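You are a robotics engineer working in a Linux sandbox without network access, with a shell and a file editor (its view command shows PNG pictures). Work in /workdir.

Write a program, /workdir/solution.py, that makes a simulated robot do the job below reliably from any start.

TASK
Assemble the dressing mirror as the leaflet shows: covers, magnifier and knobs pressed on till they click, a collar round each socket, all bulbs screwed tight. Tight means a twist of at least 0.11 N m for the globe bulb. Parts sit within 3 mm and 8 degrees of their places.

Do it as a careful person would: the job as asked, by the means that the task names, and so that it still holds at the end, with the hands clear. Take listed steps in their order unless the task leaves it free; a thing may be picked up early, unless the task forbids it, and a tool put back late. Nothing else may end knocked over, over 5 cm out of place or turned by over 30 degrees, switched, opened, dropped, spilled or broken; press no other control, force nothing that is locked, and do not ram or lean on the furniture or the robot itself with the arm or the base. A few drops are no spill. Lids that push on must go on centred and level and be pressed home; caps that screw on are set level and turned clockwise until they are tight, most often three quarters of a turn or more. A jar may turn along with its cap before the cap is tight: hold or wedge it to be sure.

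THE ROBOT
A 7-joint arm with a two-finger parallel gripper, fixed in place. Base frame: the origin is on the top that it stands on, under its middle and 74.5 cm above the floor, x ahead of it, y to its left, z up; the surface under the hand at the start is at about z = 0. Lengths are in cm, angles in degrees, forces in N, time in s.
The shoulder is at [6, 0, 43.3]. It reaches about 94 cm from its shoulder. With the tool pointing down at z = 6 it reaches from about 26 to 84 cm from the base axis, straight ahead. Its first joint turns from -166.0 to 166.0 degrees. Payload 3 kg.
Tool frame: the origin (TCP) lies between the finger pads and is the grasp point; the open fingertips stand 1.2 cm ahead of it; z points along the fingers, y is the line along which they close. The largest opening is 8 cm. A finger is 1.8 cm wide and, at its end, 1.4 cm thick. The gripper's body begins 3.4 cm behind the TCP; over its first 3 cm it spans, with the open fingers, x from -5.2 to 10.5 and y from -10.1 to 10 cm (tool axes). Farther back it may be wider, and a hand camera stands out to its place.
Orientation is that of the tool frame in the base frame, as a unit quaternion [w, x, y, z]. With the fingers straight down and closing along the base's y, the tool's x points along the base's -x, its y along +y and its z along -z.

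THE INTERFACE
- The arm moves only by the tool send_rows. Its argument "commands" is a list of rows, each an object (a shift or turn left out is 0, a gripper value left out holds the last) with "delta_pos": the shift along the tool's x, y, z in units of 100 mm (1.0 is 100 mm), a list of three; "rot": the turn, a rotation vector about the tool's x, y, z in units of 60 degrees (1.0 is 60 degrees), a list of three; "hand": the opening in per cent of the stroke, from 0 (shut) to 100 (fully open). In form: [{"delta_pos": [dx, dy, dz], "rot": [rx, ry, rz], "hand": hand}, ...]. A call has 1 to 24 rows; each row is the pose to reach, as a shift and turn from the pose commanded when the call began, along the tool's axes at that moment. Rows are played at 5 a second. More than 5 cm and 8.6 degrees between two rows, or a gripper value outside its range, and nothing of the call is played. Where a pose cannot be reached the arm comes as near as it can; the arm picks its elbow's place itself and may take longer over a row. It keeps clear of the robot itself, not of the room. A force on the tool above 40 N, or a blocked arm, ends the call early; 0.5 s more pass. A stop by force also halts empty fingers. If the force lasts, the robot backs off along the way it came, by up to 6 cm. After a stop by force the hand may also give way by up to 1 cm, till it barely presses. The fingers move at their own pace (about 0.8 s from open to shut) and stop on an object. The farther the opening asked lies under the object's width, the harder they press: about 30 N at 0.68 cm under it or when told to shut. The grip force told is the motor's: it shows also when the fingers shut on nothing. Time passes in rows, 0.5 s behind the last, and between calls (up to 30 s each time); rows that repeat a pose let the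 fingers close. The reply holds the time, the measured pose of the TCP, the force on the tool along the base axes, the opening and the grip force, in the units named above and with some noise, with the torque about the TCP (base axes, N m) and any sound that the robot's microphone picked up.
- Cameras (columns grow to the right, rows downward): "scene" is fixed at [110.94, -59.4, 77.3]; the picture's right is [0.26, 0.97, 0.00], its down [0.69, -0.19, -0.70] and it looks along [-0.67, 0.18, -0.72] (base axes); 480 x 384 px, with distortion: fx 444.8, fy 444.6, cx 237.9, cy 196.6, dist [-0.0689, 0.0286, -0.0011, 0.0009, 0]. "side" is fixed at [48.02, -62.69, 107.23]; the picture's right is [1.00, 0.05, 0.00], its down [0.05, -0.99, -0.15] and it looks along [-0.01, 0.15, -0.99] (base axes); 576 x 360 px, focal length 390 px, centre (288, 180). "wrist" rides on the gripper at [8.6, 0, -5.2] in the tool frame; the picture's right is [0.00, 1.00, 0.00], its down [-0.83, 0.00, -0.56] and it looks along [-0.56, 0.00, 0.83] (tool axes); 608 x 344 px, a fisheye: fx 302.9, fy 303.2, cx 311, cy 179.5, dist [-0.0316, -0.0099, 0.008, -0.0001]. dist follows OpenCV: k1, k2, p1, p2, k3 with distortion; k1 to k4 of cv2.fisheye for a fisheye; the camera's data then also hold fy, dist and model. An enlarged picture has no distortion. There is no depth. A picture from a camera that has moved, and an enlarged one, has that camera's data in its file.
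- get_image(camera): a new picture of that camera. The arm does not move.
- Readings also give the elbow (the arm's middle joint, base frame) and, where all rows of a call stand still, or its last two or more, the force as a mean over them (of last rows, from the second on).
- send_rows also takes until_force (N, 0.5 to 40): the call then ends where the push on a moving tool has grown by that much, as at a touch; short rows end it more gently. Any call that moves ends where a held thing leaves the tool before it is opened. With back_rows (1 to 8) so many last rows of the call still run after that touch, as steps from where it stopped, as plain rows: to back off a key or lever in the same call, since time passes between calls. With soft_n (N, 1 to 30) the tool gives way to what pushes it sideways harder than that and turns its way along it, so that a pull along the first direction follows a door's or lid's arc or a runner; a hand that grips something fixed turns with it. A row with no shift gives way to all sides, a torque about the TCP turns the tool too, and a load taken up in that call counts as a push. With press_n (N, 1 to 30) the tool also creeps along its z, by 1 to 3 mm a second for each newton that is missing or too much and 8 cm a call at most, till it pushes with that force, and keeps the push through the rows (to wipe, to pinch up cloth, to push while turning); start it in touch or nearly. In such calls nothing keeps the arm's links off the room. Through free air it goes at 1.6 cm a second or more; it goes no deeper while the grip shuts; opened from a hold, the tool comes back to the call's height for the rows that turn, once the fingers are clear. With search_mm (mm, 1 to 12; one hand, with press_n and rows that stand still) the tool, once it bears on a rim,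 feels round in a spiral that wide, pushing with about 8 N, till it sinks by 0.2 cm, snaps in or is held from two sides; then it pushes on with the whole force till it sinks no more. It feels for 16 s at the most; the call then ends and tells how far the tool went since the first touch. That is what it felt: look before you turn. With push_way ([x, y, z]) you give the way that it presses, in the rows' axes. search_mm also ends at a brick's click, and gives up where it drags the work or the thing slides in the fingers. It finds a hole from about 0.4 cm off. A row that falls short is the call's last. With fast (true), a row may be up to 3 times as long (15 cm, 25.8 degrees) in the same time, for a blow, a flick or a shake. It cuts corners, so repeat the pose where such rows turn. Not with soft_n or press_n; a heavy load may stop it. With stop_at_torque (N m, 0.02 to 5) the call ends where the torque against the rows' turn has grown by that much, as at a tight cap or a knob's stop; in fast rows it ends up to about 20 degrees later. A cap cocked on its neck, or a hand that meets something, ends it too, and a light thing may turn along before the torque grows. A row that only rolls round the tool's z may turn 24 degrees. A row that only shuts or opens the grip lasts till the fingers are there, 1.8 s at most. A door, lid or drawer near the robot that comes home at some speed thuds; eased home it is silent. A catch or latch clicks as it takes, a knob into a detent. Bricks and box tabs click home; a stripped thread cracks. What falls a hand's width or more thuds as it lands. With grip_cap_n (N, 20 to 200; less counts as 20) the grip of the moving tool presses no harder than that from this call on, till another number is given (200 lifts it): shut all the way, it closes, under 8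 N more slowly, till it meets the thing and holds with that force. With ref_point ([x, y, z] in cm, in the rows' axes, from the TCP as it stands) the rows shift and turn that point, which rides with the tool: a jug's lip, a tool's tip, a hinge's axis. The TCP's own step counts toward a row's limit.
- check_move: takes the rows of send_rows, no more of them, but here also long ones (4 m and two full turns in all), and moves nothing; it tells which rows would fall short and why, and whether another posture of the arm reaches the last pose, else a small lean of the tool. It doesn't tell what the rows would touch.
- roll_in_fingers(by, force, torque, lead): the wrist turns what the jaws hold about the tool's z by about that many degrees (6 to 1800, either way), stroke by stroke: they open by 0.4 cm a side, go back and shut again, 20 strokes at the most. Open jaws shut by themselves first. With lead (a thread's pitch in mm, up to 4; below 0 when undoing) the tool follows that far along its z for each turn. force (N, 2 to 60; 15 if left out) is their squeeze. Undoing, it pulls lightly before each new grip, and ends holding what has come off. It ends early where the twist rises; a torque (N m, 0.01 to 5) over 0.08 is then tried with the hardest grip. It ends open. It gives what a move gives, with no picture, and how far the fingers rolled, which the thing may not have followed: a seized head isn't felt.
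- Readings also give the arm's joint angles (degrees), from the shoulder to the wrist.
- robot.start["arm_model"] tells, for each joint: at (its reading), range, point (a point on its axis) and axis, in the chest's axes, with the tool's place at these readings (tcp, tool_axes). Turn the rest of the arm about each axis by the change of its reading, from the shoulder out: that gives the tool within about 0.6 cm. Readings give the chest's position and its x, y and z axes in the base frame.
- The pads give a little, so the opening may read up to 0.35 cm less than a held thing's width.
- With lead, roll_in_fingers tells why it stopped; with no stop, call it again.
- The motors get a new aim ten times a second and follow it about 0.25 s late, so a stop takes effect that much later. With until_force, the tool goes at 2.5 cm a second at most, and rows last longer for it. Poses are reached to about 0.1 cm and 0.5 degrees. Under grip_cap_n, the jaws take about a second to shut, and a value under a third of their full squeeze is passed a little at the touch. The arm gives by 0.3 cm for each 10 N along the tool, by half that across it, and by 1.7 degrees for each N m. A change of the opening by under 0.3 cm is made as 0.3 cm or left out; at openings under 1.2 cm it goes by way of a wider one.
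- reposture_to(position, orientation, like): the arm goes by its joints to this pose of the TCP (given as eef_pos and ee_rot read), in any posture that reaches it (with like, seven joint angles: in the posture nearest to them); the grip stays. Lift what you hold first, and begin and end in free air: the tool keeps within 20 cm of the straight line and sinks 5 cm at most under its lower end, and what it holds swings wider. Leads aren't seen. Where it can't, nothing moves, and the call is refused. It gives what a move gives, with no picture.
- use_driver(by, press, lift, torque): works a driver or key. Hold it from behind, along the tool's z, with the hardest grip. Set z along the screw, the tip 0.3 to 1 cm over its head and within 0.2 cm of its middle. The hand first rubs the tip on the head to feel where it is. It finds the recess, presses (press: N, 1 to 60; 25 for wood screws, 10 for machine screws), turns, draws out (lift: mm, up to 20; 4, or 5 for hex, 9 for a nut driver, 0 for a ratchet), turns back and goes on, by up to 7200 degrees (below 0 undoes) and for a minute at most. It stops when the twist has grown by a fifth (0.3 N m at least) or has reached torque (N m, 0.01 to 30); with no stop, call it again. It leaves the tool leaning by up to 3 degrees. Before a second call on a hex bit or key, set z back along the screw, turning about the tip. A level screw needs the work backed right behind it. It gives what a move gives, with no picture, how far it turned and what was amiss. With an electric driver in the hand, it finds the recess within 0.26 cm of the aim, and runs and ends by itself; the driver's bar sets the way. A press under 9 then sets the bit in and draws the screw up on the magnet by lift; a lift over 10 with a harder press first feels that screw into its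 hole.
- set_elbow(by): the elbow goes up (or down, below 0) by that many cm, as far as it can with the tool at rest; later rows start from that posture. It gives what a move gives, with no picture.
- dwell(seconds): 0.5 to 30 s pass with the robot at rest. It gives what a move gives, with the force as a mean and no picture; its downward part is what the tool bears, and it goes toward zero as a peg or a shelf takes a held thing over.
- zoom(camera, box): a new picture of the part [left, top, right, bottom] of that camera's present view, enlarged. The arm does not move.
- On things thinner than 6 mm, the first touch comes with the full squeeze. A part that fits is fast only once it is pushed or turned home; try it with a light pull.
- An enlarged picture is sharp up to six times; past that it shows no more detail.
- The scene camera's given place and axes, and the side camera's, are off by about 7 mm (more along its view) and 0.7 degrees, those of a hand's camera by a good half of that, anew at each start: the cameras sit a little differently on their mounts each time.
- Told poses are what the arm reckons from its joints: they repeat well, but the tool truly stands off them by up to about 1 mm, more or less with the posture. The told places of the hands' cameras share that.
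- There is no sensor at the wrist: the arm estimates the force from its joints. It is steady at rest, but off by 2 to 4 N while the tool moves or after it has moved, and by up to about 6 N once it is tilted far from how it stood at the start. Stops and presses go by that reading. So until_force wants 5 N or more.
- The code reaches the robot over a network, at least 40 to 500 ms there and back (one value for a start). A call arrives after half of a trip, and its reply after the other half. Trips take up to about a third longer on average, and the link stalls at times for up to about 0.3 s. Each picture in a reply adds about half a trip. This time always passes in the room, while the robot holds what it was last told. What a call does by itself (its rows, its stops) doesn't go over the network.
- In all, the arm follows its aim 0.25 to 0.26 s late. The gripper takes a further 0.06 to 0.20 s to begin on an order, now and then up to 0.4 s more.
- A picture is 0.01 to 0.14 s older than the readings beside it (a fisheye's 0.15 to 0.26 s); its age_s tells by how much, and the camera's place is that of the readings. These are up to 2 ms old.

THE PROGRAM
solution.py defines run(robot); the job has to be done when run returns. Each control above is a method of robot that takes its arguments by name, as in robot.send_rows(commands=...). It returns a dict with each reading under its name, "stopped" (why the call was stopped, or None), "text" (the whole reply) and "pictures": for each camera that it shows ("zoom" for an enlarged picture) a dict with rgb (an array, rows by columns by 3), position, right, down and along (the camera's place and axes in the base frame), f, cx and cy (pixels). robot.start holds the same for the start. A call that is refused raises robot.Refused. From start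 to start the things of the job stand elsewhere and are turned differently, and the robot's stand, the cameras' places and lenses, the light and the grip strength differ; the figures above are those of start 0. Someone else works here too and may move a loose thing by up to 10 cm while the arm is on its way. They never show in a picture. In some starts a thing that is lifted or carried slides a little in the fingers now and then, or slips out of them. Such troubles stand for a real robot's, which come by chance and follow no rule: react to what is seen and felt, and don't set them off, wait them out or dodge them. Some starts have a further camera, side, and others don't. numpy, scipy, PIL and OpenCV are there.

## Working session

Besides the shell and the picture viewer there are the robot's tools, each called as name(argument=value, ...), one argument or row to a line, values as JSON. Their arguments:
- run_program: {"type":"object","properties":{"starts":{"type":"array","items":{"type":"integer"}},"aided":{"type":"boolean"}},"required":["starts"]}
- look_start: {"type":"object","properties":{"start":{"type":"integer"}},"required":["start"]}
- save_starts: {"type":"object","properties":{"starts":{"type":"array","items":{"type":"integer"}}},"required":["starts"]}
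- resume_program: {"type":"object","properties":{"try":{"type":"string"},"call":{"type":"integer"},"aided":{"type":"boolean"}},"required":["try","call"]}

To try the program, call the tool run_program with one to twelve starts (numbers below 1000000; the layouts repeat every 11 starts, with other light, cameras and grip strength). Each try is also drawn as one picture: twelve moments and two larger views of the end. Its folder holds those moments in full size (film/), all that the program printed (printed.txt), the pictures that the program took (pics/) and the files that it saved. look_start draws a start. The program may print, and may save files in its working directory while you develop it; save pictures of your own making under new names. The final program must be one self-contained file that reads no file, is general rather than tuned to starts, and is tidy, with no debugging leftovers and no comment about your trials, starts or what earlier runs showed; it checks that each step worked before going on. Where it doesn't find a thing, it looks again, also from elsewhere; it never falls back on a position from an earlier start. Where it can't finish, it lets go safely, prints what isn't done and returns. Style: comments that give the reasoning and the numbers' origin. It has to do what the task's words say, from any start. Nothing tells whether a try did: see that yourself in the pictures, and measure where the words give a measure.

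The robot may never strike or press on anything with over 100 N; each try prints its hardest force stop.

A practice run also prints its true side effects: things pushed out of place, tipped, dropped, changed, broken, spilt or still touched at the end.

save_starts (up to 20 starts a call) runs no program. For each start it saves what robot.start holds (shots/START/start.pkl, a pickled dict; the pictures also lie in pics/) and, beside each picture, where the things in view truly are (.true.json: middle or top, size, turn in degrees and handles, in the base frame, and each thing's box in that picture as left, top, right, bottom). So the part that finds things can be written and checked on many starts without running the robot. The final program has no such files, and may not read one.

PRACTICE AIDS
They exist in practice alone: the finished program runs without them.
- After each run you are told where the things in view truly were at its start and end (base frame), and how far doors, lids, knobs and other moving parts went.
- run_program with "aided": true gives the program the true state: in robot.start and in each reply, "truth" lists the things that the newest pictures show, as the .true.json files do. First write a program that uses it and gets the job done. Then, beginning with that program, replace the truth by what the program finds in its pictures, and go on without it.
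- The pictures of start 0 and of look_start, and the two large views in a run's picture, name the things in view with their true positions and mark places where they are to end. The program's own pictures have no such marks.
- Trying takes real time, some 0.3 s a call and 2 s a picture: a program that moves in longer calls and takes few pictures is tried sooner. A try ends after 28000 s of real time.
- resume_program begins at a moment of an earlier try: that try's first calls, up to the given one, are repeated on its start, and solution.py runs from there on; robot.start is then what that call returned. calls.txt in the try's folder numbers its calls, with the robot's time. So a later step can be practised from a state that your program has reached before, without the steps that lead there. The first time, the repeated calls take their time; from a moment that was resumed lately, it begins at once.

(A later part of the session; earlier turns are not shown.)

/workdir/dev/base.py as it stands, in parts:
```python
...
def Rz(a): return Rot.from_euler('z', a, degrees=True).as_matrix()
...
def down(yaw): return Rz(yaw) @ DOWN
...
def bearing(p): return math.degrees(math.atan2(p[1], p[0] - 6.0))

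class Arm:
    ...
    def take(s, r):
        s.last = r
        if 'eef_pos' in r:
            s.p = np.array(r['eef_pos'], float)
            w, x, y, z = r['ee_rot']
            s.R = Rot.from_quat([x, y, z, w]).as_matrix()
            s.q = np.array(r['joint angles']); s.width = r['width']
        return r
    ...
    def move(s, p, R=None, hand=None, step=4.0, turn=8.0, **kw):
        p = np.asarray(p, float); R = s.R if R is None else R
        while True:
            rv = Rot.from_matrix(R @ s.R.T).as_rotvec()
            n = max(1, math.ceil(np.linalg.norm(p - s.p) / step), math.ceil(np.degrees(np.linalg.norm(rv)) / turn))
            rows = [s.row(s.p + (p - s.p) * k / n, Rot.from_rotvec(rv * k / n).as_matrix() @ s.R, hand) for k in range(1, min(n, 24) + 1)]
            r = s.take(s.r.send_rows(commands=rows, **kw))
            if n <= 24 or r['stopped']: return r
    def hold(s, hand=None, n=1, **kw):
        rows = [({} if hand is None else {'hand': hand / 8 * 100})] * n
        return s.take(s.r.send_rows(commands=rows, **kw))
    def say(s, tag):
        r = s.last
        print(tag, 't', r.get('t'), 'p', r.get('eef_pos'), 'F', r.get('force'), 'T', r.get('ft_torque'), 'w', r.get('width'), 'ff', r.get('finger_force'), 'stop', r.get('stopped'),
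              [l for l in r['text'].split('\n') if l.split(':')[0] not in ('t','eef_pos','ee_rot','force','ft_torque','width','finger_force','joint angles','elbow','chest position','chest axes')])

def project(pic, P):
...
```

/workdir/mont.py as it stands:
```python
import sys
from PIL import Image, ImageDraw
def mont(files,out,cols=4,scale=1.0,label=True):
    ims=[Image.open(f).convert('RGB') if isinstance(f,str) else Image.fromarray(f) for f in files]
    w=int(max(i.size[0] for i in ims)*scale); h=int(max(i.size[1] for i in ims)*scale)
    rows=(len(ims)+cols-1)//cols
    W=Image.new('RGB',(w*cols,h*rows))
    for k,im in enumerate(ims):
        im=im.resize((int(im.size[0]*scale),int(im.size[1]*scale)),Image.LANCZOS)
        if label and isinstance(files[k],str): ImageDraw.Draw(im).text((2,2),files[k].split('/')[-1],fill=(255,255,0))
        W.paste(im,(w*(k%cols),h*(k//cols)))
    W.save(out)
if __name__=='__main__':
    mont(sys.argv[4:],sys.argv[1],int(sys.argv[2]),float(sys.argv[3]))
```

View /tmp/m.png

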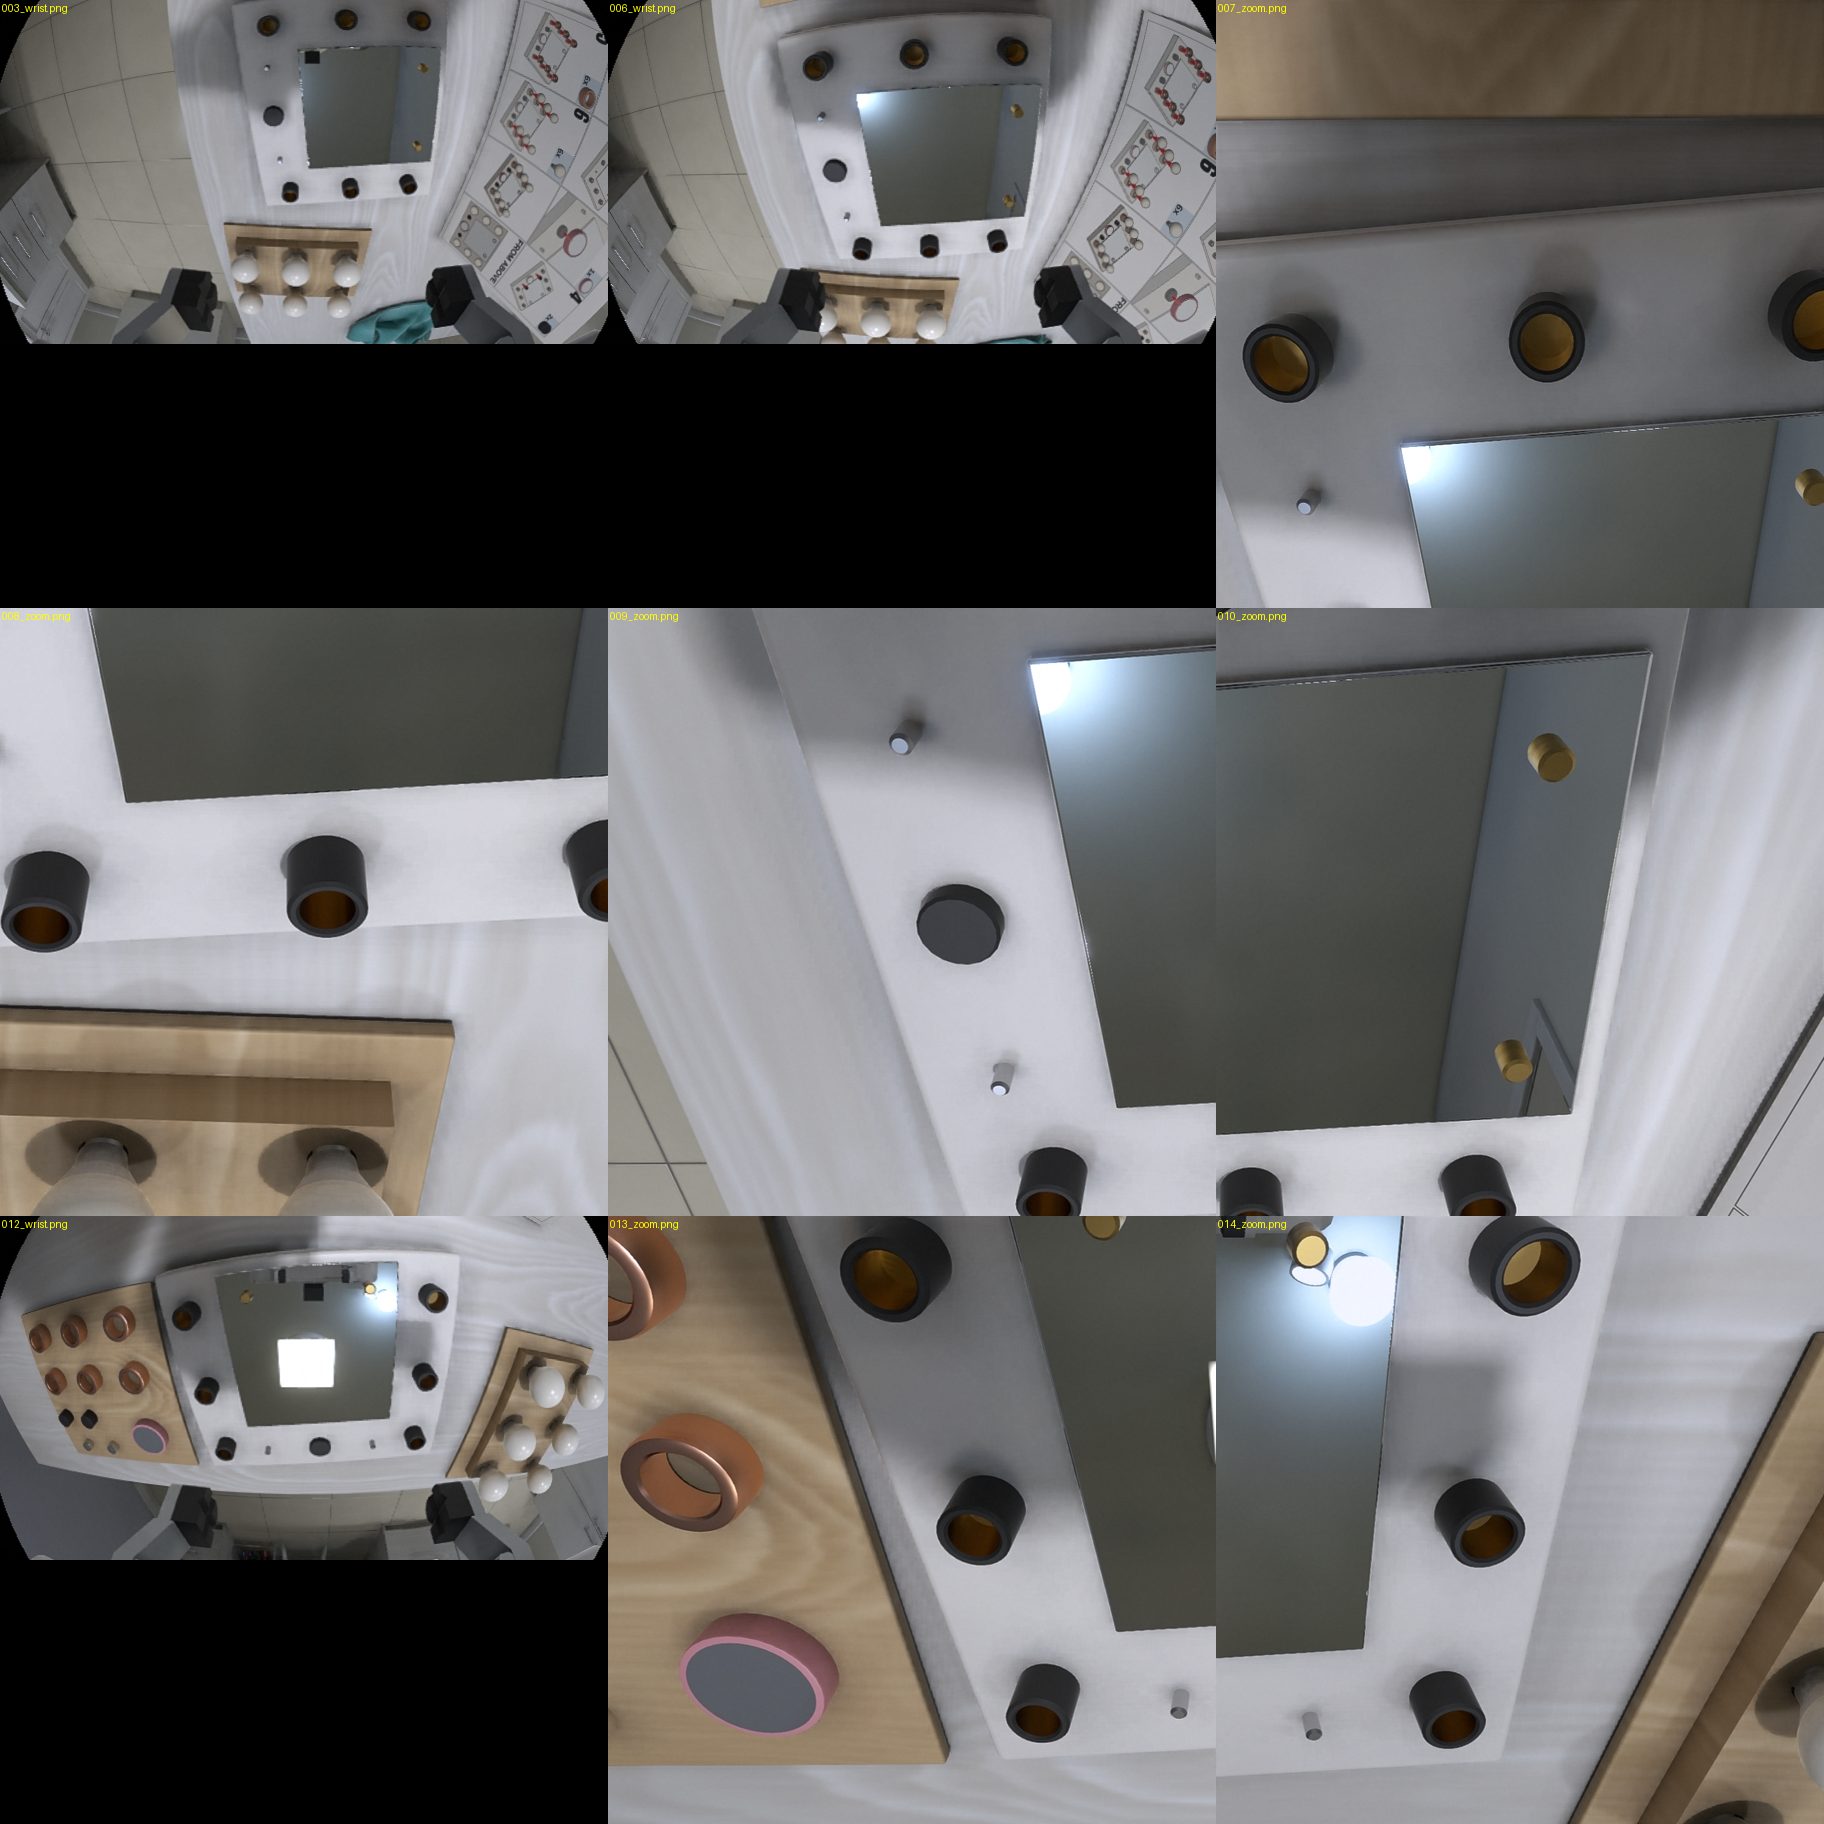

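```bash
cd /workdir; cat runs/003_start9/pics/007_zoom.json; echo; cat runs/003_start9/pics/006_wrist.json; echo; cat runs/003_start9/pics/013_zoom.json; echo;  cat runs/003_start9/pics/012_wrist.json; echo
cat >> dev/base.py <<'EOF'

def turn_move(a, p, yaw, **kw):
    cur = math.degrees(math.atan2(-a.R[1, 0], -a.R[0, 0]))
    b = bearing(a.p); cur = (cur - b - 45 + 180) % 360 - 180 + b + 45
    b = bearing(p); yaw = (yaw - b - 45 + 180) % 360 - 180 + b + 45
    if abs(yaw - cur) > 150:
        a.move((a.p + np.asarray(p)) / 2, down((yaw + cur) / 2))
    return a.move(p, down(yaw), **kw)
class Cam:
    def __init__(s, a):
        s.a = a; s.shots = []
        w = a.r.start['pictures']['wrist']; s.w = w
        s.p = a.R.T @ (w['position'] - a.p); s.ax = {k: a.R.T @ w[k] for k in ('right', 'down', 'along')}
    def now(s):
        d = dict(s.w); d['position'] = s.a.p + s.a.R @ s.p
        for k, v in s.ax.items(): d[k] = s.a.R @ v
        return d
    def keep(s, tag, r, name):
        p = dict(r['pictures'][name]); a = s.a
        p.update(tag=tag, tcp=a.p.copy(), R=a.R.copy(), q=a.q.copy(), width=a.width); s.shots.append(p); return p
    def full(s, tag, cam='wrist'): return s.keep(tag, s.a.r.get_image(camera=cam), cam)
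    def zoom(s, tag, P, rad, cam='wrist'):
        w = s.now() if cam == 'wrist' else s.a.r.start['pictures'][cam]
        H, W = w['rgb'].shape[:2]
        u = project(w, np.array(P, float))[0]; h = w['f'] * rad / np.linalg.norm(np.array(P) - w['position'])
        box = [int(np.clip(u[0]-h, 0, W)), int(np.clip(u[1]-h, 0, H)), int(np.clip(u[0]+h, 0, W)), int(np.clip(u[1]+h, 0, H))]
        try: return s.keep(tag, s.a.r.zoom(camera=cam, box=box), 'zoom')
        except s.a.r.Refused as e: print('refused', tag, e)
    def save(s): pickle.dump(s.shots, open('shots.pkl', 'wb'))
EOF
cat dev/base.py > solution.py; cat >> solution.py <<'EOF'
def run(robot):
    a=Arm(robot); c=Cam(a)
    F=np.array([43.8,-31.1,0]); Rf=Rz(4)
    a.move([40,-35,30],down(0)); a.say('0')
    for k in range(3): a.hold(); print('hold',a.p)
    for d in ([0.005,0,0],[0.005,0,0],[0.005,0,0],[-0.005,0,0],[-0.005,0,0],[-0.005,0,0],[0,0,0.5],[0,0,0.5],[0,0,-0.5],[0,0,-0.5],[0,.3,0],[0,-.3,0]):
        a.take(robot.send_rows(commands=[{'delta_pos':d}])); p=a.p.copy(); a.hold(); print(d,p,a.p)
    for yaw in (-90,0,90,150):
        p=F+Rz(yaw)@np.array([-4,0,0])+[0,0,24]
        turn_move(a,p,yaw); a.hold(); print(yaw,a.p-p,a.q)
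        c.zoom(f'F{yaw}',F+[0,0,3],13)
        for k,v in enumerate(([-10.8,-8,4],[10.8,8,4],[0,-8.5,3],[0,8,3])): c.zoom(f'F{yaw}_{k}',F+Rf@np.array(v),6.5)
    for yaw in (90,0,-90):
        p=np.array([16,-38,16])+Rz(yaw)@np.array([-1,0,0])
        turn_move(a,p+[0,0,10],yaw); a.move(p); a.hold(); print(yaw,a.p-p,a.q)
        c.zoom(f'P{yaw}',[16,-36,1],12)
        for k,v in enumerate(([23.5,-31.3,1.6],[22,-41,1.5],[14.5,-43,1.4],[12.5,-37.7,1.6])): c.zoom(f'P{yaw}_{k}',v,3)
    turn_move(a,[30,-40,22],0); a.move([62,-38,16],down(0)); a.say('bulbs')
    for k,v in enumerate([[68.7,-37.8,4.5],[69.1,-29.8,4.5],[78.2,-46.4,4.5]]): c.zoom(f'B_{k}',v,5)
    c.save()
EOF
```

```text
{"position": [29.12, -31.02, 27.25], "right": [-0.0016, 1.0, -0.0004], "down": [0.8263, 0.0015, 0.5632], "along": [0.5632, 0.0005, -0.8263], "f": 735.2, "cx": 341.8, "cy": 662.5, "age_s": 0.255}
{"position": [29.11, -31.02, 27.25], "right": [-0.0015, 1.0, -0.0009], "down": [0.8262, 0.0018, 0.5633], "along": [0.5633, 0.0001, -0.8262], "f": 302.9, "cx": 311.0, "cy": 179.5, "fy": 303.2, "dist": [-0.0316, -0.0099, 0.008, -0.0001], "model": "fisheye", "age_s": 0.258}
{"position": [43.82, -16.54, 27.17], "right": [1.0, -0.0009, -0.0011], "down": [-0.0002, -0.8272, 0.5619], "along": [-0.0014, -0.5619, -0.8272], "f": 918.9, "cx": 702.2, "cy": 318.6, "age_s": 0.247}
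{"position": [43.84, -16.53, 27.17], "right": [1.0, -0.0023, -0.0012], "down": [-0.0013, -0.8271, 0.5621], "along": [-0.0023, -0.5621, -0.8271], "f": 302.9, "cx": 311.0, "cy": 179.5, "fy": 303.2, "dist": [-0.0316, -0.0099, 0.008, -0.0001], "model": "fisheye", "age_s": 0.25}
```

run_program(
  starts=[9],
)

```text
start 9: the program ran to its end; ended at 64 s after 85 calls; force stops 0; side effects: none; picture: runs/004_start9/film.png
truly, at the start (base frame, cm): dressing mirror frame middle [43.8, -31.1, 2.3], turned 4.0 degrees; socket collar middle [8.5, -31.3, 1.6], turned 0.0 degrees; socket collar middle [16.0, -31.3, 1.6], turned 0.0 degrees; socket collar middle [23.5, -31.3, 1.6], turned 0.0 degrees; socket collar middle [8.5, -24.7, 1.6], turned 0.0 degrees; socket collar middle [16.0, -24.7, 1.6], turned 0.0 degrees; socket collar middle [23.5, -24.7, 1.6], turned 0.0 degrees; globe bulb middle [68.2, -45.8, 4.5], turned -3.0 degrees; globe bulb middle [78.2, -46.4, 4.5], turned -3.0 degrees; globe bulb middle [68.7, -37.8, 4.5], turned -3.0 degrees; globe bulb middle [78.6, -38.4, 4.5], turned -3.0 degrees; globe bulb middle [69.1, -29.8, 4.5], turned -3.0 degrees; globe bulb middle [79.1, -30.5, 4.5], turned -3.0 degrees; dimmer knob middle [7.0, -37.7, 1.6], turned 0.0 degrees; dimmer knob middle [12.5, -37.7, 1.6], turned 0.0 degrees; screw cover middle [9.0, -43.0, 1.4], turned 0.0 degrees
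truly, at the end (base frame, cm): dressing mirror frame middle [43.8, -31.1, 2.3], turned 4.0 degrees; socket collar middle [8.5, -31.3, 1.6], turned 0.0 degrees; socket collar middle [16.0, -31.3, 1.6], turned 0.0 degrees; socket collar middle [23.5, -31.3, 1.6], turned 0.0 degrees; socket collar middle [8.5, -24.7, 1.6], turned 0.0 degrees; socket collar middle [16.0, -24.7, 1.6], turned 0.0 degrees; socket collar middle [23.5, -24.7, 1.6], turned 0.0 degrees; globe bulb middle [68.2, -45.8, 4.5], turned -3.0 degrees; globe bulb middle [78.2, -46.4, 4.5], turned -3.0 degrees; globe bulb middle [68.7, -37.8, 4.5], turned -3.0 degrees; globe bulb middle [78.6, -38.4, 4.5], turned -3.0 degrees; globe bulb middle [69.1, -29.8, 4.5], turned -3.0 degrees; globe bulb middle [79.1, -30.5, 4.5], turned -3.0 degrees; dimmer knob middle [7.0, -37.7, 1.6], turned 0.0 degrees; dimmer knob middle [12.5, -37.7, 1.6], turned 0.0 degrees; screw cover middle [9.0, -43.0, 1.4], turned 0.0 degrees
0 t 2.9 p [39.95, -35.04, 29.99] F [0.1, 0.8, -0.1] T [-0.15, 0.11, 0.06] w 8.0 ff 0.1 stop None ["joints allow a turn about the tool's z of: [160.0, -160.0]"]
hold [ 40.   -34.94  30.  ]
hold [ 39.99 -34.94  29.99]
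hold [ 39.99 -34.94  29.99]
[0.005, 0, 0] [ 39.99 -34.94  29.99] [ 39.99 -34.94  29.99]
[0.005, 0, 0] [ 39.99 -34.94  29.99] [ 39.99 -34.94  29.99]
[0.005, 0, 0] [ 39.85 -35.02  29.97] [ 39.85 -35.02  29.97]
[-0.005, 0, 0] [ 39.85 -35.02  29.97] [ 39.85 -35.02  29.97]
[-0.005, 0, 0] [ 39.99 -34.95  29.98] [ 39.99 -34.96  29.99]
[-0.005, 0, 0] [ 39.99 -34.96  29.99] [ 39.99 -34.96  29.99]
[0, 0, 0.5] [ 40.02 -34.99  24.98] [ 40.03 -34.96  24.99]
[0, 0, 0.5] [ 40.06 -35.02  20.02] [ 40.03 -34.99  20.01]
[0, 0, -0.5] [ 39.99 -35.01  25.01] [ 40.01 -35.01  24.99]
[0, 0, -0.5] [ 40.03 -34.94  30.02] [ 40.03 -34.94  29.98]
[0, 0.3, 0] [ 39.99 -32.    29.95] [ 40.02 -32.01  29.97]
[0, -0.3, 0] [ 40.02 -35.05  29.96] [ 40.03 -35.03  29.99]
-90 [-0.03  0.02  0.01] [-51.2   6.1  15.2 144.2  -3.2  30.2  56.6]
0 [ 0.02  0.03 -0.03] [-65.5   5.6  22.3 145.3  -3.9  29.6 -39.9]
90 [0.01 0.05 0.04] [ -74.5   14.6   30.8  134.2  -13.3   33.9 -123.5]
150 [ 0.00589838 -0.02        0.02      ] [ -78.8   18.6   39.2  131.1  -20.3   35.9 -174.2]
90 [-0.08 -0.02 -0.01] [ -99.1   13.7   19.1  154.2  -19.3   13.3 -151.9]
0 [ 0.04 -0.06 -0.02] [-97.   12.3  16.6 156.2 -16.   12.7 -65.2]
-90 [-0.03 -0.02 -0.04] [-93.7  11.5  15.2 157.8 -15.3  11.3  26.1]
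bulbs t 63.3 p [61.98, -38.13, 16.06] F [-2.3, 1.8, 0.7] T [-0.35, -0.13, -0.04] w 8.0 ff 0.0 stop None ["joints allow a turn about the tool's z of: [180.0, -210.0]"]
```

```bash
cd /workdir; python3 -c "
import pickle
from mont import mont
S=pickle.load(open('runs/004_start9/shots.pkl','rb'))
print([(s['tag'],s['rgb'].shape[:2],s['f']) for s in S])
mont([s['rgb'] for s in S if s['tag'] in ('P0','P0_0','P0_1','P0_2','P0_3','B_0','B_1','F90')],'/tmp/m.png',4,0.7)
"
```

```text
[('F-90', (608, 608), 536.2), ('F-90_0', (608, 608), 1384.4), ('F-90_1', (608, 608), 825.8), ('F-90_2', (608, 608), 1507.1), ('F-90_3', (608, 608), 1047.7), ('F0', (608, 608), 533.5), ('F0_0', (608, 608), 849.0), ('F0_1', (608, 608), 1428.0), ('F0_2', (608, 608), 1200.0), ('F0_3', (608, 608), 1176.2), ('F90', (608, 608), 536.0), ('F90_0', (608, 608), 829.3), ('F90_1', (608, 608), 1369.1), ('F90_2', (608, 608), 1040.4), ('F90_3', (608, 608), 1498.8), ('F150', (608, 608), 536.0), ('F150_0', (608, 608), 1232.7), ('F150_1', (608, 608), 884.3), ('F150_2', (608, 608), 1036.5), ('F150_3', (608, 608), 1370.5), ('P90', (608, 608), 451.4), ('P90_0', (608, 608), 2268.1), ('P90_1', (608, 608), 1797.7), ('P90_2', (608, 608), 1713.9), ('P90_3', (608, 608), 2116.5), ('P0', (608, 608), 419.4), ('P0_0', (608, 608), 2268.1), ('P0_1', (608, 608), 2268.1), ('P0_2', (608, 608), 1944.1), ('P0_3', (608, 608), 1831.6), ('P-90', (608, 608), 404.2), ('P-90_0', (608, 608), 1394.3), ('P-90_1', (608, 608), 2220.0), ('P-90_2', (608, 608), 2268.1), ('P-90_3', (608, 608), 2061.9), ('B_0', (608, 608), 1291.2), ('B_1', (608, 608), 1175.2), ('B_2', (608, 608), 1407.3)]
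```

View /tmp/m.png

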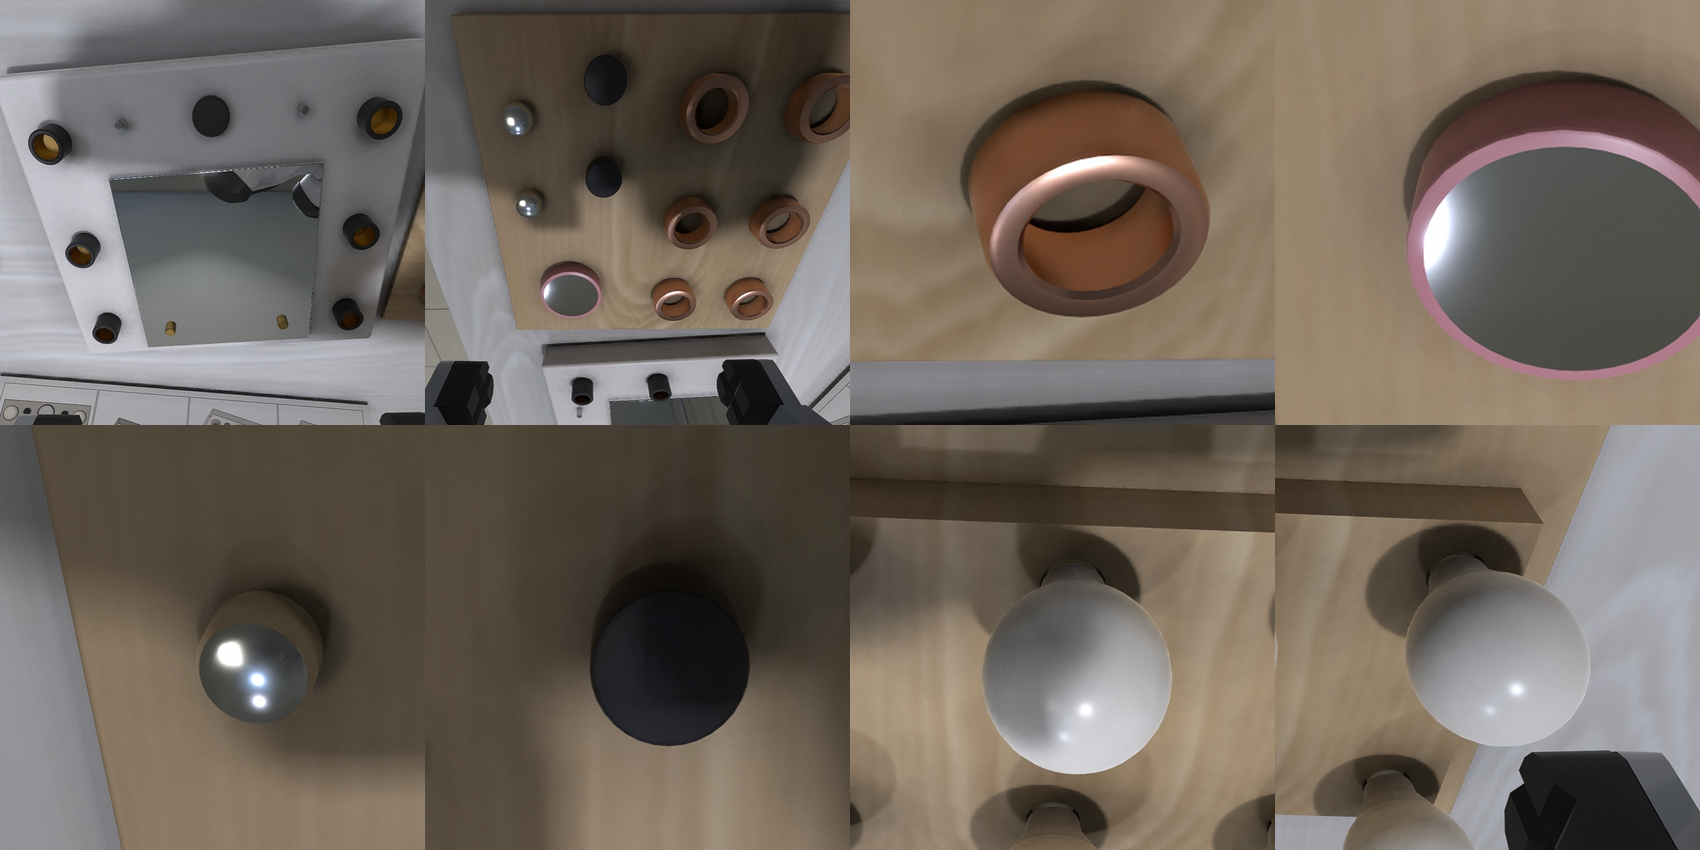

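```bash
cd /workdir; cat > dev/vis0.py <<'EOF'
import sys; sys.path.insert(0,'/workdir/dev'); sys.path.insert(0,'/workdir')
from base import *
from scipy.optimize import least_squares
from scipy.ndimage import map_coordinates
def topview(pic, c, z, half, res):
    n=int(2*half/res); g=(np.arange(n)+.5)*res-half
    X,Y=np.meshgrid(c[0]+g,c[1]-g)
    uv=project(pic,np.stack([X.ravel(),Y.ravel(),np.full(X.size,z)],1)).astype(np.float32).reshape(n,n,2)
    return cv2.remap(pic['rgb'],uv[...,0]-.5,uv[...,1]-.5,cv2.INTER_LINEAR)
def body(profile,n=64):
    a=np.arange(n)*2*np.pi/n
    return np.concatenate([np.stack([r*np.cos(a),r*np.sin(a),np.full(n,z)],1) for z,r in profile])
def corrected(pic,c):
    B=np.stack([pic['right'],pic['down'],pic['along']],1)
    d=dict(pic); d['position']=pic['position']+B@c[:3]
    B=B@Rot.from_rotvec(c[3:6],degrees=True).as_matrix()
    d['right'],d['down'],d['along']=B.T
    return d
def outline(pic,P,n=60):
    uv=project(pic,P); h=cv2.convexHull(uv.astype(np.float32),returnPoints=False)[:,0]
    a,b=h,np.roll(h,-1); e=uv[b]-uv[a]; L=np.hypot(*e.T); cs=np.r_[0,np.cumsum(L)]
    t=(np.arange(n)+.5)/n*cs[-1]; k=np.searchsorted(cs,t)-1; f=((t-cs[k])/L[k])[:,None]
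    nr=np.stack([e[k,1],-e[k,0]],1)/L[k,None]
    q=uv[a[k]]*(1-f)+uv[b[k]]*f
    nr*=np.sign(((q-uv[h].mean(0))*nr).sum(1))[:,None]
    return a[k],b[k],f,q,nr
def edges(img,q,nr,W,pol=0):
    s=np.arange(-W-1,W+1.01,.5)
    pts=q[:,None]+nr[:,None]*s[None,:,None]-.5
    t=np.stack([-nr[:,1],nr[:,0]],1)
    v=sum(cv2.remap(img,(pts[...,0]+o*t[:,:1]).astype(np.float32),(pts[...,1]+o*t[:,1:]).astype(np.float32),cv2.INTER_LINEAR,borderMode=cv2.BORDER_REPLICATE) for o in (-1.5,0,1.5))/3
    g=v[:,4:]-v[:,:-4]; s=s[2:-2]
    g=np.linalg.norm(g,axis=2) if pol==0 else np.maximum(0,pol*g.sum(2))/1.732
    k=np.clip(g.argmax(1),1,len(s)-2); i=np.arange(len(q))
    a,b,c=g[i,k-1],g[i,k],g[i,k+1]
    off=s[k]+.5*np.clip(.5*(a-c)/np.minimum(a-2*b+c,-1e-6),-1,1)
    H,Wd=img.shape[:2]
    ok=(q>W+3).all(1)&(q[:,0]<Wd-W-3)&(q[:,1]<H-W-3)
    return q+nr*off[:,None],b*ok
def fit(shots,model,x0,free,widths=(25,12,6,3,3),verbose=True,thr=8):
    """model(x)-> (cam correction, [(points, polarity)...])"""
    x=np.array(x0,float); free=np.array(free)
    imgs=[s['rgb'].astype(np.float32) for s in shots]
    for W in widths:
        c,objs=model(x); obs=[]
        for si,s in enumerate(shots):
            pic=corrected(s,c)
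            for oi,(P,pol) in enumerate(objs):
                if ((P-pic['position'])@pic['along']).min()<1: continue
                u=project(pic,P.mean(0))[0]
                if (u<0).any() or (u>608).any(): continue
                a,b,f,q,nr=outline(pic,P)
                e,st=edges(imgs[si],q,nr,max(2,W*s['f']/1000),pol); m=st>thr
                if m.sum()>8: obs.append((si,oi,a[m],b[m],f[m],e[m],nr[m]))
        def res(y,split=False):
            z=x.copy(); z[free]=y; c,objs=model(z); pics=[corrected(s,c) for s in shots]; out=[]
            for si,oi,a,b,f,e,nr in obs:
                P=objs[oi][0]; out.append(((project(pics[si],P[a]*(1-f)+P[b]*f)-e)*nr).sum(1)*1000/shots[si]['f'])
            return out if split else np.concatenate(out)
        r=least_squares(res,x[free],loss='cauchy',f_scale=max(.5,W/6),max_nfev=15); x[free]=r.x
        if verbose: print(W,len(r.fun),np.median(abs(r.fun)).round(3))
    return x
def draw(pic,objs):
    im=pic['rgb'].copy()
    for P,_ in objs:
        if ((P-pic['position'])@pic['along']).min()<1: continue
        q=outline(pic,P,40)[3]
        for u in q-.5:
            if abs(u).max()<2000: cv2.circle(im,(int(u[0]*16),int(u[1]*16)),14,(0,255,0),-1,cv2.LINE_AA,4)
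    return im
EOF
cat > dev/m1.py <<'EOF'
from vis0 import *
from mont import mont
S=pickle.load(open('/workdir/runs/004_start9/shots.pkl','rb'))
T={s['tag']:s for s in S}
ims=[]
for z in (2.8,4.6):
  for t in ('F0','F90'):
    im=topview(T[t],[43.8,-31.1],z,15,0.05)
    M=cv2.getRotationMatrix2D((299.5,299.5),-4,1); im=cv2.warpAffine(im,M,(600,600))
    for k in range(0,600,100): im[k,::4]=(255,0,0); im[::4,k]=(255,0,0)
    ims.append(im)
mont(ims,'/tmp/m.png',2)
EOF
cd dev; python3 m1.py
```

```text
(no output)
```

View /tmp/m.png

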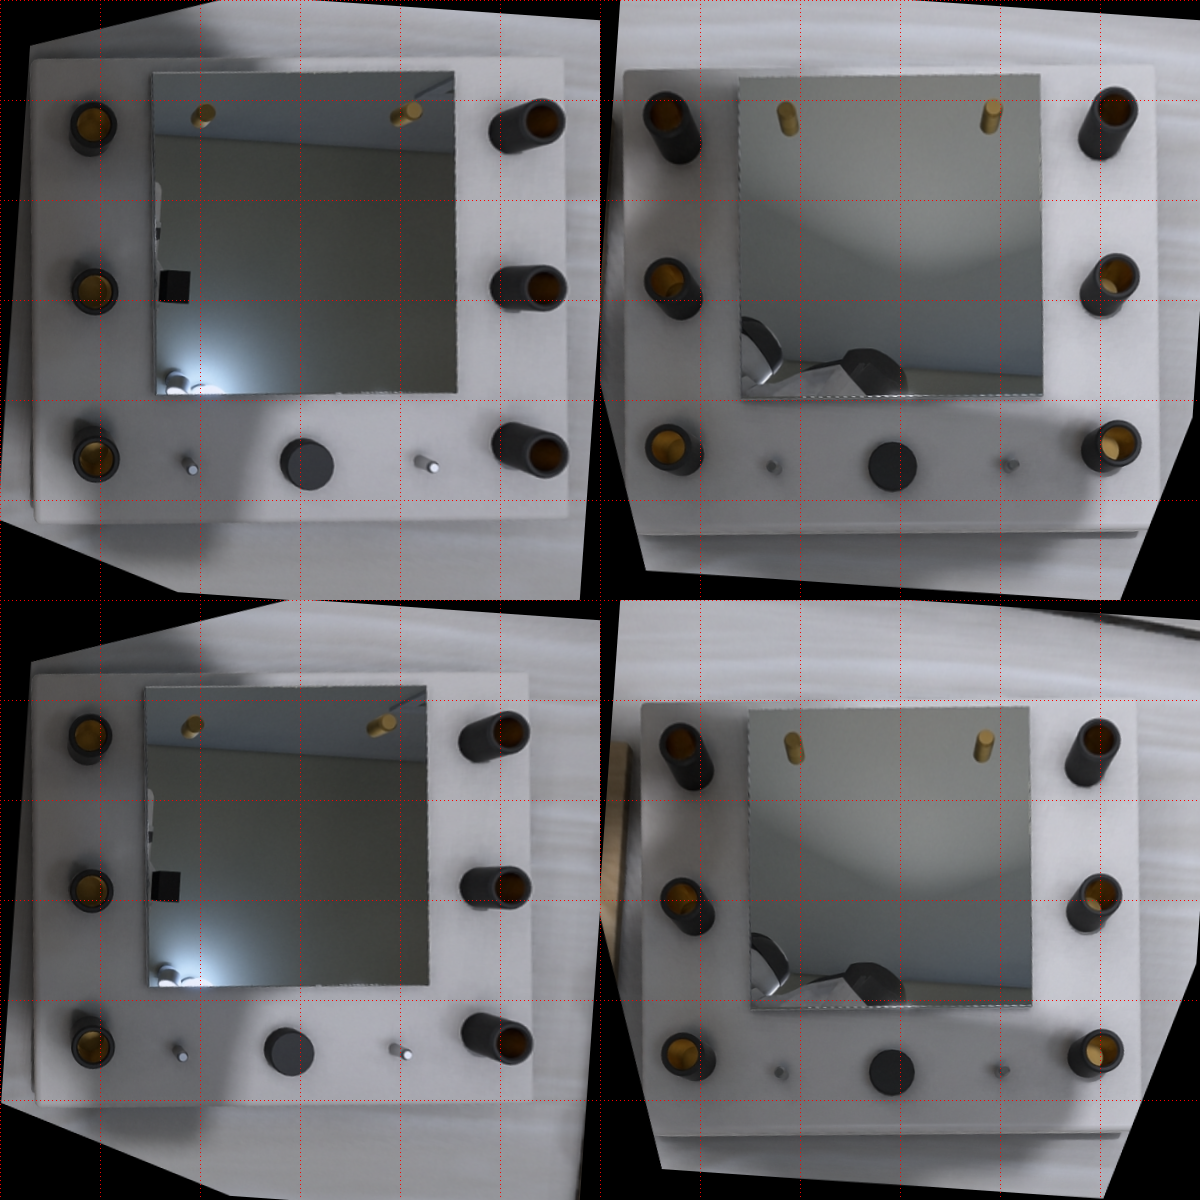

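```bash
cd /workdir/dev; cat > m2.py <<'EOF'
from vis0 import *
from mont import mont
np.set_printoptions(precision=3,suppress=True,linewidth=150)
S=pickle.load(open('/workdir/runs/004_start9/shots.pkl','rb'))
T={s['tag']:s for s in S}
FS=[s for s in S if s['tag'][0]=='F']
names='c0 c1 c2 c3 c4 c5 X Y yaw sx sy0 sy1 sr z0 z1 ch by br bz hx hy hr hz tx ty tr tz0 tz1'.split()
x0=[0,0,0,0,0,0,43.8,-31.1,4,10.5,-7.8,7.8,1.1,2.8,4.6,.08,-8.2,1.2,3.3,5.8,-8.2,.3,3.9,5,9.2,.45,3.1,3.7]
def mk(which):
  def model(x):
    v=dict(zip(names,x)); R=Rz(v['yaw']); o=np.array([v['X'],v['Y'],0]); out=[]
    def put(P,a,b,pol): out.append(((P+[a,b,0])@R.T+o,pol))
    P=body([(v['z0'],v['sr']),(v['z1']-v['ch'],v['sr']),(v['z1'],v['sr']-v['ch'])])
    for a in (-1,1):
        for b in (v['sy0'],(v['sy0']+v['sy1'])/2,v['sy1']): put(P,a*v['sx'],b,1)
    if which>0:
        put(body([(v['z0'],v['br']),(v['bz'],v['br'])]),0,v['by'],1)
        for a in (-1,1):
            put(body([(v['z0'],v['hr']),(v['hz']-.05,v['hr']),(v['hz'],v['hr']-.05)]),a*v['hx'],v['hy'],0)
            put(body([(2*v['tz0']-v['tz1'],v['tr']-.05),(2*v['tz0']-v['tz1']+.05,v['tr']),(v['tz1']-.05,v['tr']),(v['tz1'],v['tr']-.05)]),a*v['tx'],v['ty'],0)
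    return x[:6],out
  return model
x=fit([s for s in FS if '_' not in s['tag']],mk(0),x0,list(range(12)),(40,30,15,8))
print(dict(zip(names,x.round(3).tolist())))
x=fit(FS,mk(0),x,list(range(14))+[15],(8,5,3))
print(dict(zip(names,x.round(3).tolist())))
x=fit(FS,mk(1),x,list(range(16,28)),(15,8,5,3,2))
print(dict(zip(names,x.round(3).tolist())))
np.save('/tmp/x.npy',x)
c,o=mk(1)(x)
mont([draw(corrected(T[t],c),o) for t in ('F-90_3','F0_2','F90_3','F150_0')],'/tmp/m.png',2)
EOF
time python3 m2.py
```

```text
40 1409 1.169
30 1425 0.26
15 1431 0.243
8 1439 0.26
{'c0': -1.981, 'c1': -0.046, 'c2': -0.238, 'c3': -0.233, 'c4': 3.779, 'c5': -5.268, 'X': 44.846, 'Y': -36.552, 'yaw': 10.931, 'sx': 10.599, 'sy0': -2.253, 'sy1': 13.49, 'sr': 1.1, 'z0': 2.8, 'z1': 4.6, 'ch': 0.08, 'by': -8.2, 'br': 1.2, 'bz': 3.3, 'hx': 5.8, 'hy': -8.2, 'hr': 0.3, 'hz': 3.9, 'tx': 5.0, 'ty': 9.2, 'tr': 0.45, 'tz0': 3.1, 'tz1': 3.7}
8 2037 0.276
5 2038 0.262
3 2046 0.244
{'c0': -1.823, 'c1': -0.138, 'c2': 1.218, 'c3': -0.21, 'c4': 3.651, 'c5': -5.022, 'X': 50.037, 'Y': -64.335, 'yaw': 10.646, 'sx': 9.987, 'sy0': 26.463, 'sy1': 41.298, 'sr': 1.038, 'z0': 3.071, 'z1': 4.6, 'ch': -0.09, 'by': -8.2, 'br': 1.2, 'bz': 3.3, 'hx': 5.8, 'hy': -8.2, 'hr': 0.3, 'hz': 3.9, 'tx': 5.0, 'ty': 9.2, 'tr': 0.45, 'tz0': 3.1, 'tz1': 3.7}
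15 2016 1.329
8 2030 1.321
5 2038 1.3
3 2022 1.23
2 1994 1.123
{'c0': -1.823, 'c1': -0.138, 'c2': 1.218, 'c3': -0.21, 'c4': 3.651, 'c5': -5.022, 'X': 50.037, 'Y': -64.335, 'yaw': 10.646, 'sx': 9.987, 'sy0': 26.463, 'sy1': 41.298, 'sr': 1.038, 'z0': 3.071, 'z1': 4.6, 'ch': -0.09, 'by': -8.2, 'br': 1.2, 'bz': 3.3, 'hx': 5.8, 'hy': -8.2, 'hr': 0.3, 'hz': 3.9, 'tx': 5.0, 'ty': 9.2, 'tr': 0.45, 'tz0': 3.1, 'tz1': 3.7}
real	0m2.310s
user	0m3.377s
sys	0m0.155s
```

View /tmp/m.png

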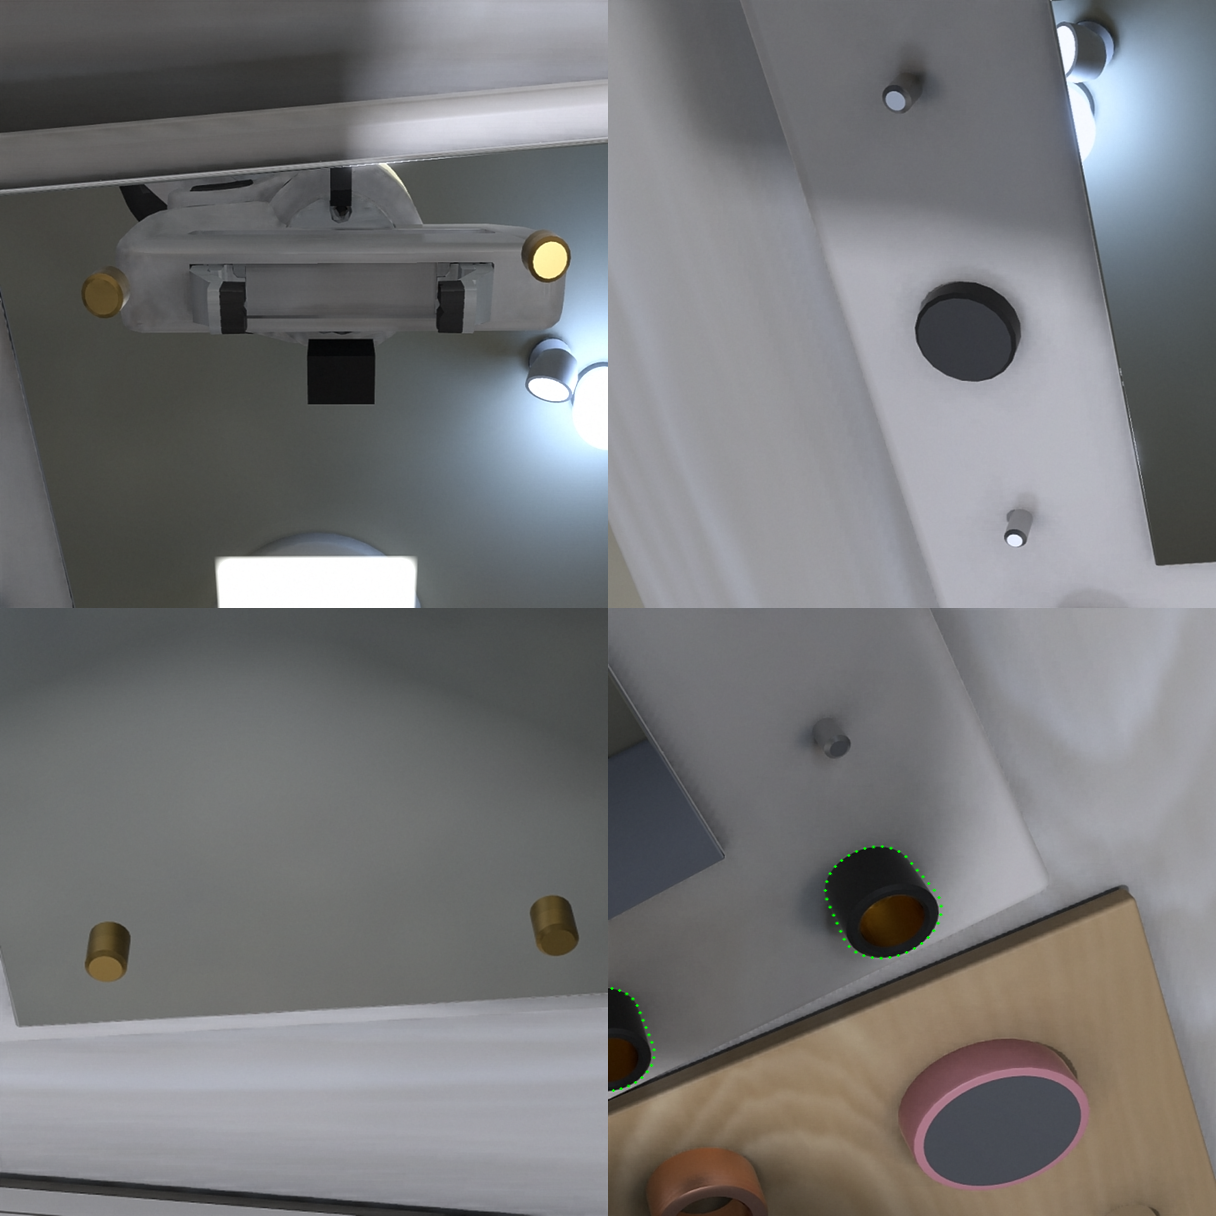

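```bash
cd /workdir/dev; python3 - <<'EOF'
s=open('vis0.py').read()
s=s.replace("return out if split else np.concatenate(out)","return out if split else np.concatenate(out+[c*[2,2,2,2,2,2]])")
open('vis0.py','w').write(s)
s=open('m2.py').read()
s=s.replace("FS=[s for s in S if s['tag'][0]=='F']","FS=[s for s in S if s['tag'][0]=='F' or s['tag'] in ('P-90','P90')]")
s=s.replace("(v['sy0'],(v['sy0']+v['sy1'])/2,v['sy1'])","(v['sy0'],0,v['sy1'])")
s=s.replace("mk(0),x0,list(range(12))","mk(0),x0,[0,1,2,6,7,8,9,10,11]")
open('m2.py','w').write(s)
EOF
time python3 m2.py
```

```text
40 1455 1.198
30 1491 0.567
15 1498 0.559
8 1506 0.525
{'c0': -0.446, 'c1': -0.042, 'c2': -0.259, 'c3': 0.0, 'c4': 0.0, 'c5': 0.0, 'X': 43.785, 'Y': -31.033, 'yaw': 4.472, 'sx': 10.58, 'sy0': -7.86, 'sy1': 7.856, 'sr': 1.1, 'z0': 2.8, 'z1': 4.6, 'ch': 0.08, 'by': -8.2, 'br': 1.2, 'bz': 3.3, 'hx': 5.8, 'hy': -8.2, 'hr': 0.3, 'hz': 3.9, 'tx': 5.0, 'ty': 9.2, 'tr': 0.45, 'tz0': 3.1, 'tz1': 3.7}
8 2103 0.33
5 2109 0.326
3 2111 0.302
{'c0': -0.461, 'c1': -0.21, 'c2': -0.046, 'c3': -0.242, 'c4': -0.031, 'c5': 0.429, 'X': 43.785, 'Y': -31.036, 'yaw': 4.07, 'sx': 10.508, 'sy0': -7.802, 'sy1': 7.801, 'sr': 1.092, 'z0': 2.777, 'z1': 4.6, 'ch': 0.118, 'by': -8.2, 'br': 1.2, 'bz': 3.3, 'hx': 5.8, 'hy': -8.2, 'hr': 0.3, 'hz': 3.9, 'tx': 5.0, 'ty': 9.2, 'tr': 0.45, 'tz0': 3.1, 'tz1': 3.7}
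15 4372 0.686
8 4886 0.418
5 4895 0.389
3 4870 0.364
2 4848 0.351
{'c0': -0.461, 'c1': -0.21, 'c2': -0.046, 'c3': -0.242, 'c4': -0.031, 'c5': 0.429, 'X': 43.785, 'Y': -31.036, 'yaw': 4.07, 'sx': 10.508, 'sy0': -7.802, 'sy1': 7.801, 'sr': 1.092, 'z0': 2.777, 'z1': 4.6, 'ch': 0.118, 'by': -8.598, 'br': 1.189, 'bz': 3.366, 'hx': 5.806, 'hy': -8.598, 'hr': 0.3, 'hz': 3.692, 'tx': 5.007, 'ty': 8.61, 'tr': 0.457, 'tz0': 3.162, 'tz1': 3.701}
real	0m3.055s
user	0m5.159s
sys	0m0.108s
```

```bash
cd /workdir/dev; cat > m3.py <<'EOF'
from vis0 import *
from mont import mont
np.set_printoptions(precision=3,suppress=True,linewidth=150)
S=pickle.load(open('/workdir/runs/004_start9/shots.pkl','rb'))
T={s['tag']:s for s in S}
c=np.load('/tmp/x.npy')[:6]
ims=[]
def go(name,tags,f,x0,pol=0,W=(30,15,8,4,3),free=None):
    def model(x): return c,[(body(f(x[2:]))+[x[0],x[1],0],pol)]
    x=fit([T[t] for t in tags],model,x0,free or list(range(len(x0))),W,verbose=False,thr=5)
    print(name,x)
    for t in tags[:2]: ims.append(draw(corrected(T[t],c),model(x)[1]))
P=lambda k:[f'P{y}_{k}' for y in (90,-90,0)]
go('collar',P(0),lambda v:[(.8,v[0]),(v[1],v[0]),(2.4,v[2])],[23.5,-31.3,1.8,2.1,1.5])
go('collar hole',P(0),lambda v:[(2.4,v[0])],[23.5,-31.3,1.25],W=(8,4,3),free=[2])
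go('mag',P(1),lambda v:[(.8,v[0]),(v[1]-.1,v[0]),(v[1],v[2])],[22.6,-42,2.4,2.1,2.3],W=(50,40,30,15,8,4,3))
go('mag glass',P(1),lambda v:[(v[1],v[0])],[22.6,-42,2.1,2.1],W=(30,15,8,4,3))
go('cover',P(2),lambda v:[(.8,v[0]),(v[1],v[0]),(2.0,v[2])],[14,-43,.9,1.7,.6])
go('knob',P(3),lambda v:[(.8,v[0]),(v[1],v[0]),(2.3,v[2])],[12.5,-37.7,1.2,2.1,1.1])
def globe(v): return [(v[0]+v[1]*np.sin(a),v[1]*np.cos(a)) for a in np.radians(np.arange(-60,90,6))]
go('bulb',['B_0','F-90_1'][:1],globe,[68.7,-37.8,5.85,2.25],free=[0,1,3])
mont(ims,'/tmp/m.png',5,.55)
EOF
time python3 m3.py
```

```text
collar [ 23.312 -31.424   1.837   2.409   1.866]
collar hole [ 23.5   -31.3     1.289]
mag [ 22.374 -40.289   1.559   1.98    2.46 ]
mag glass [ 22.482 -40.293   2.304   2.086]
cover [ 14.462 -43.012   0.9     1.681   0.699]
knob [ 12.47  -37.699   1.211   2.131   1.118]
bulb [ 68.836 -37.911   5.85    2.261]
real	0m1.300s
user	0m1.441s
sys	0m0.060s
```

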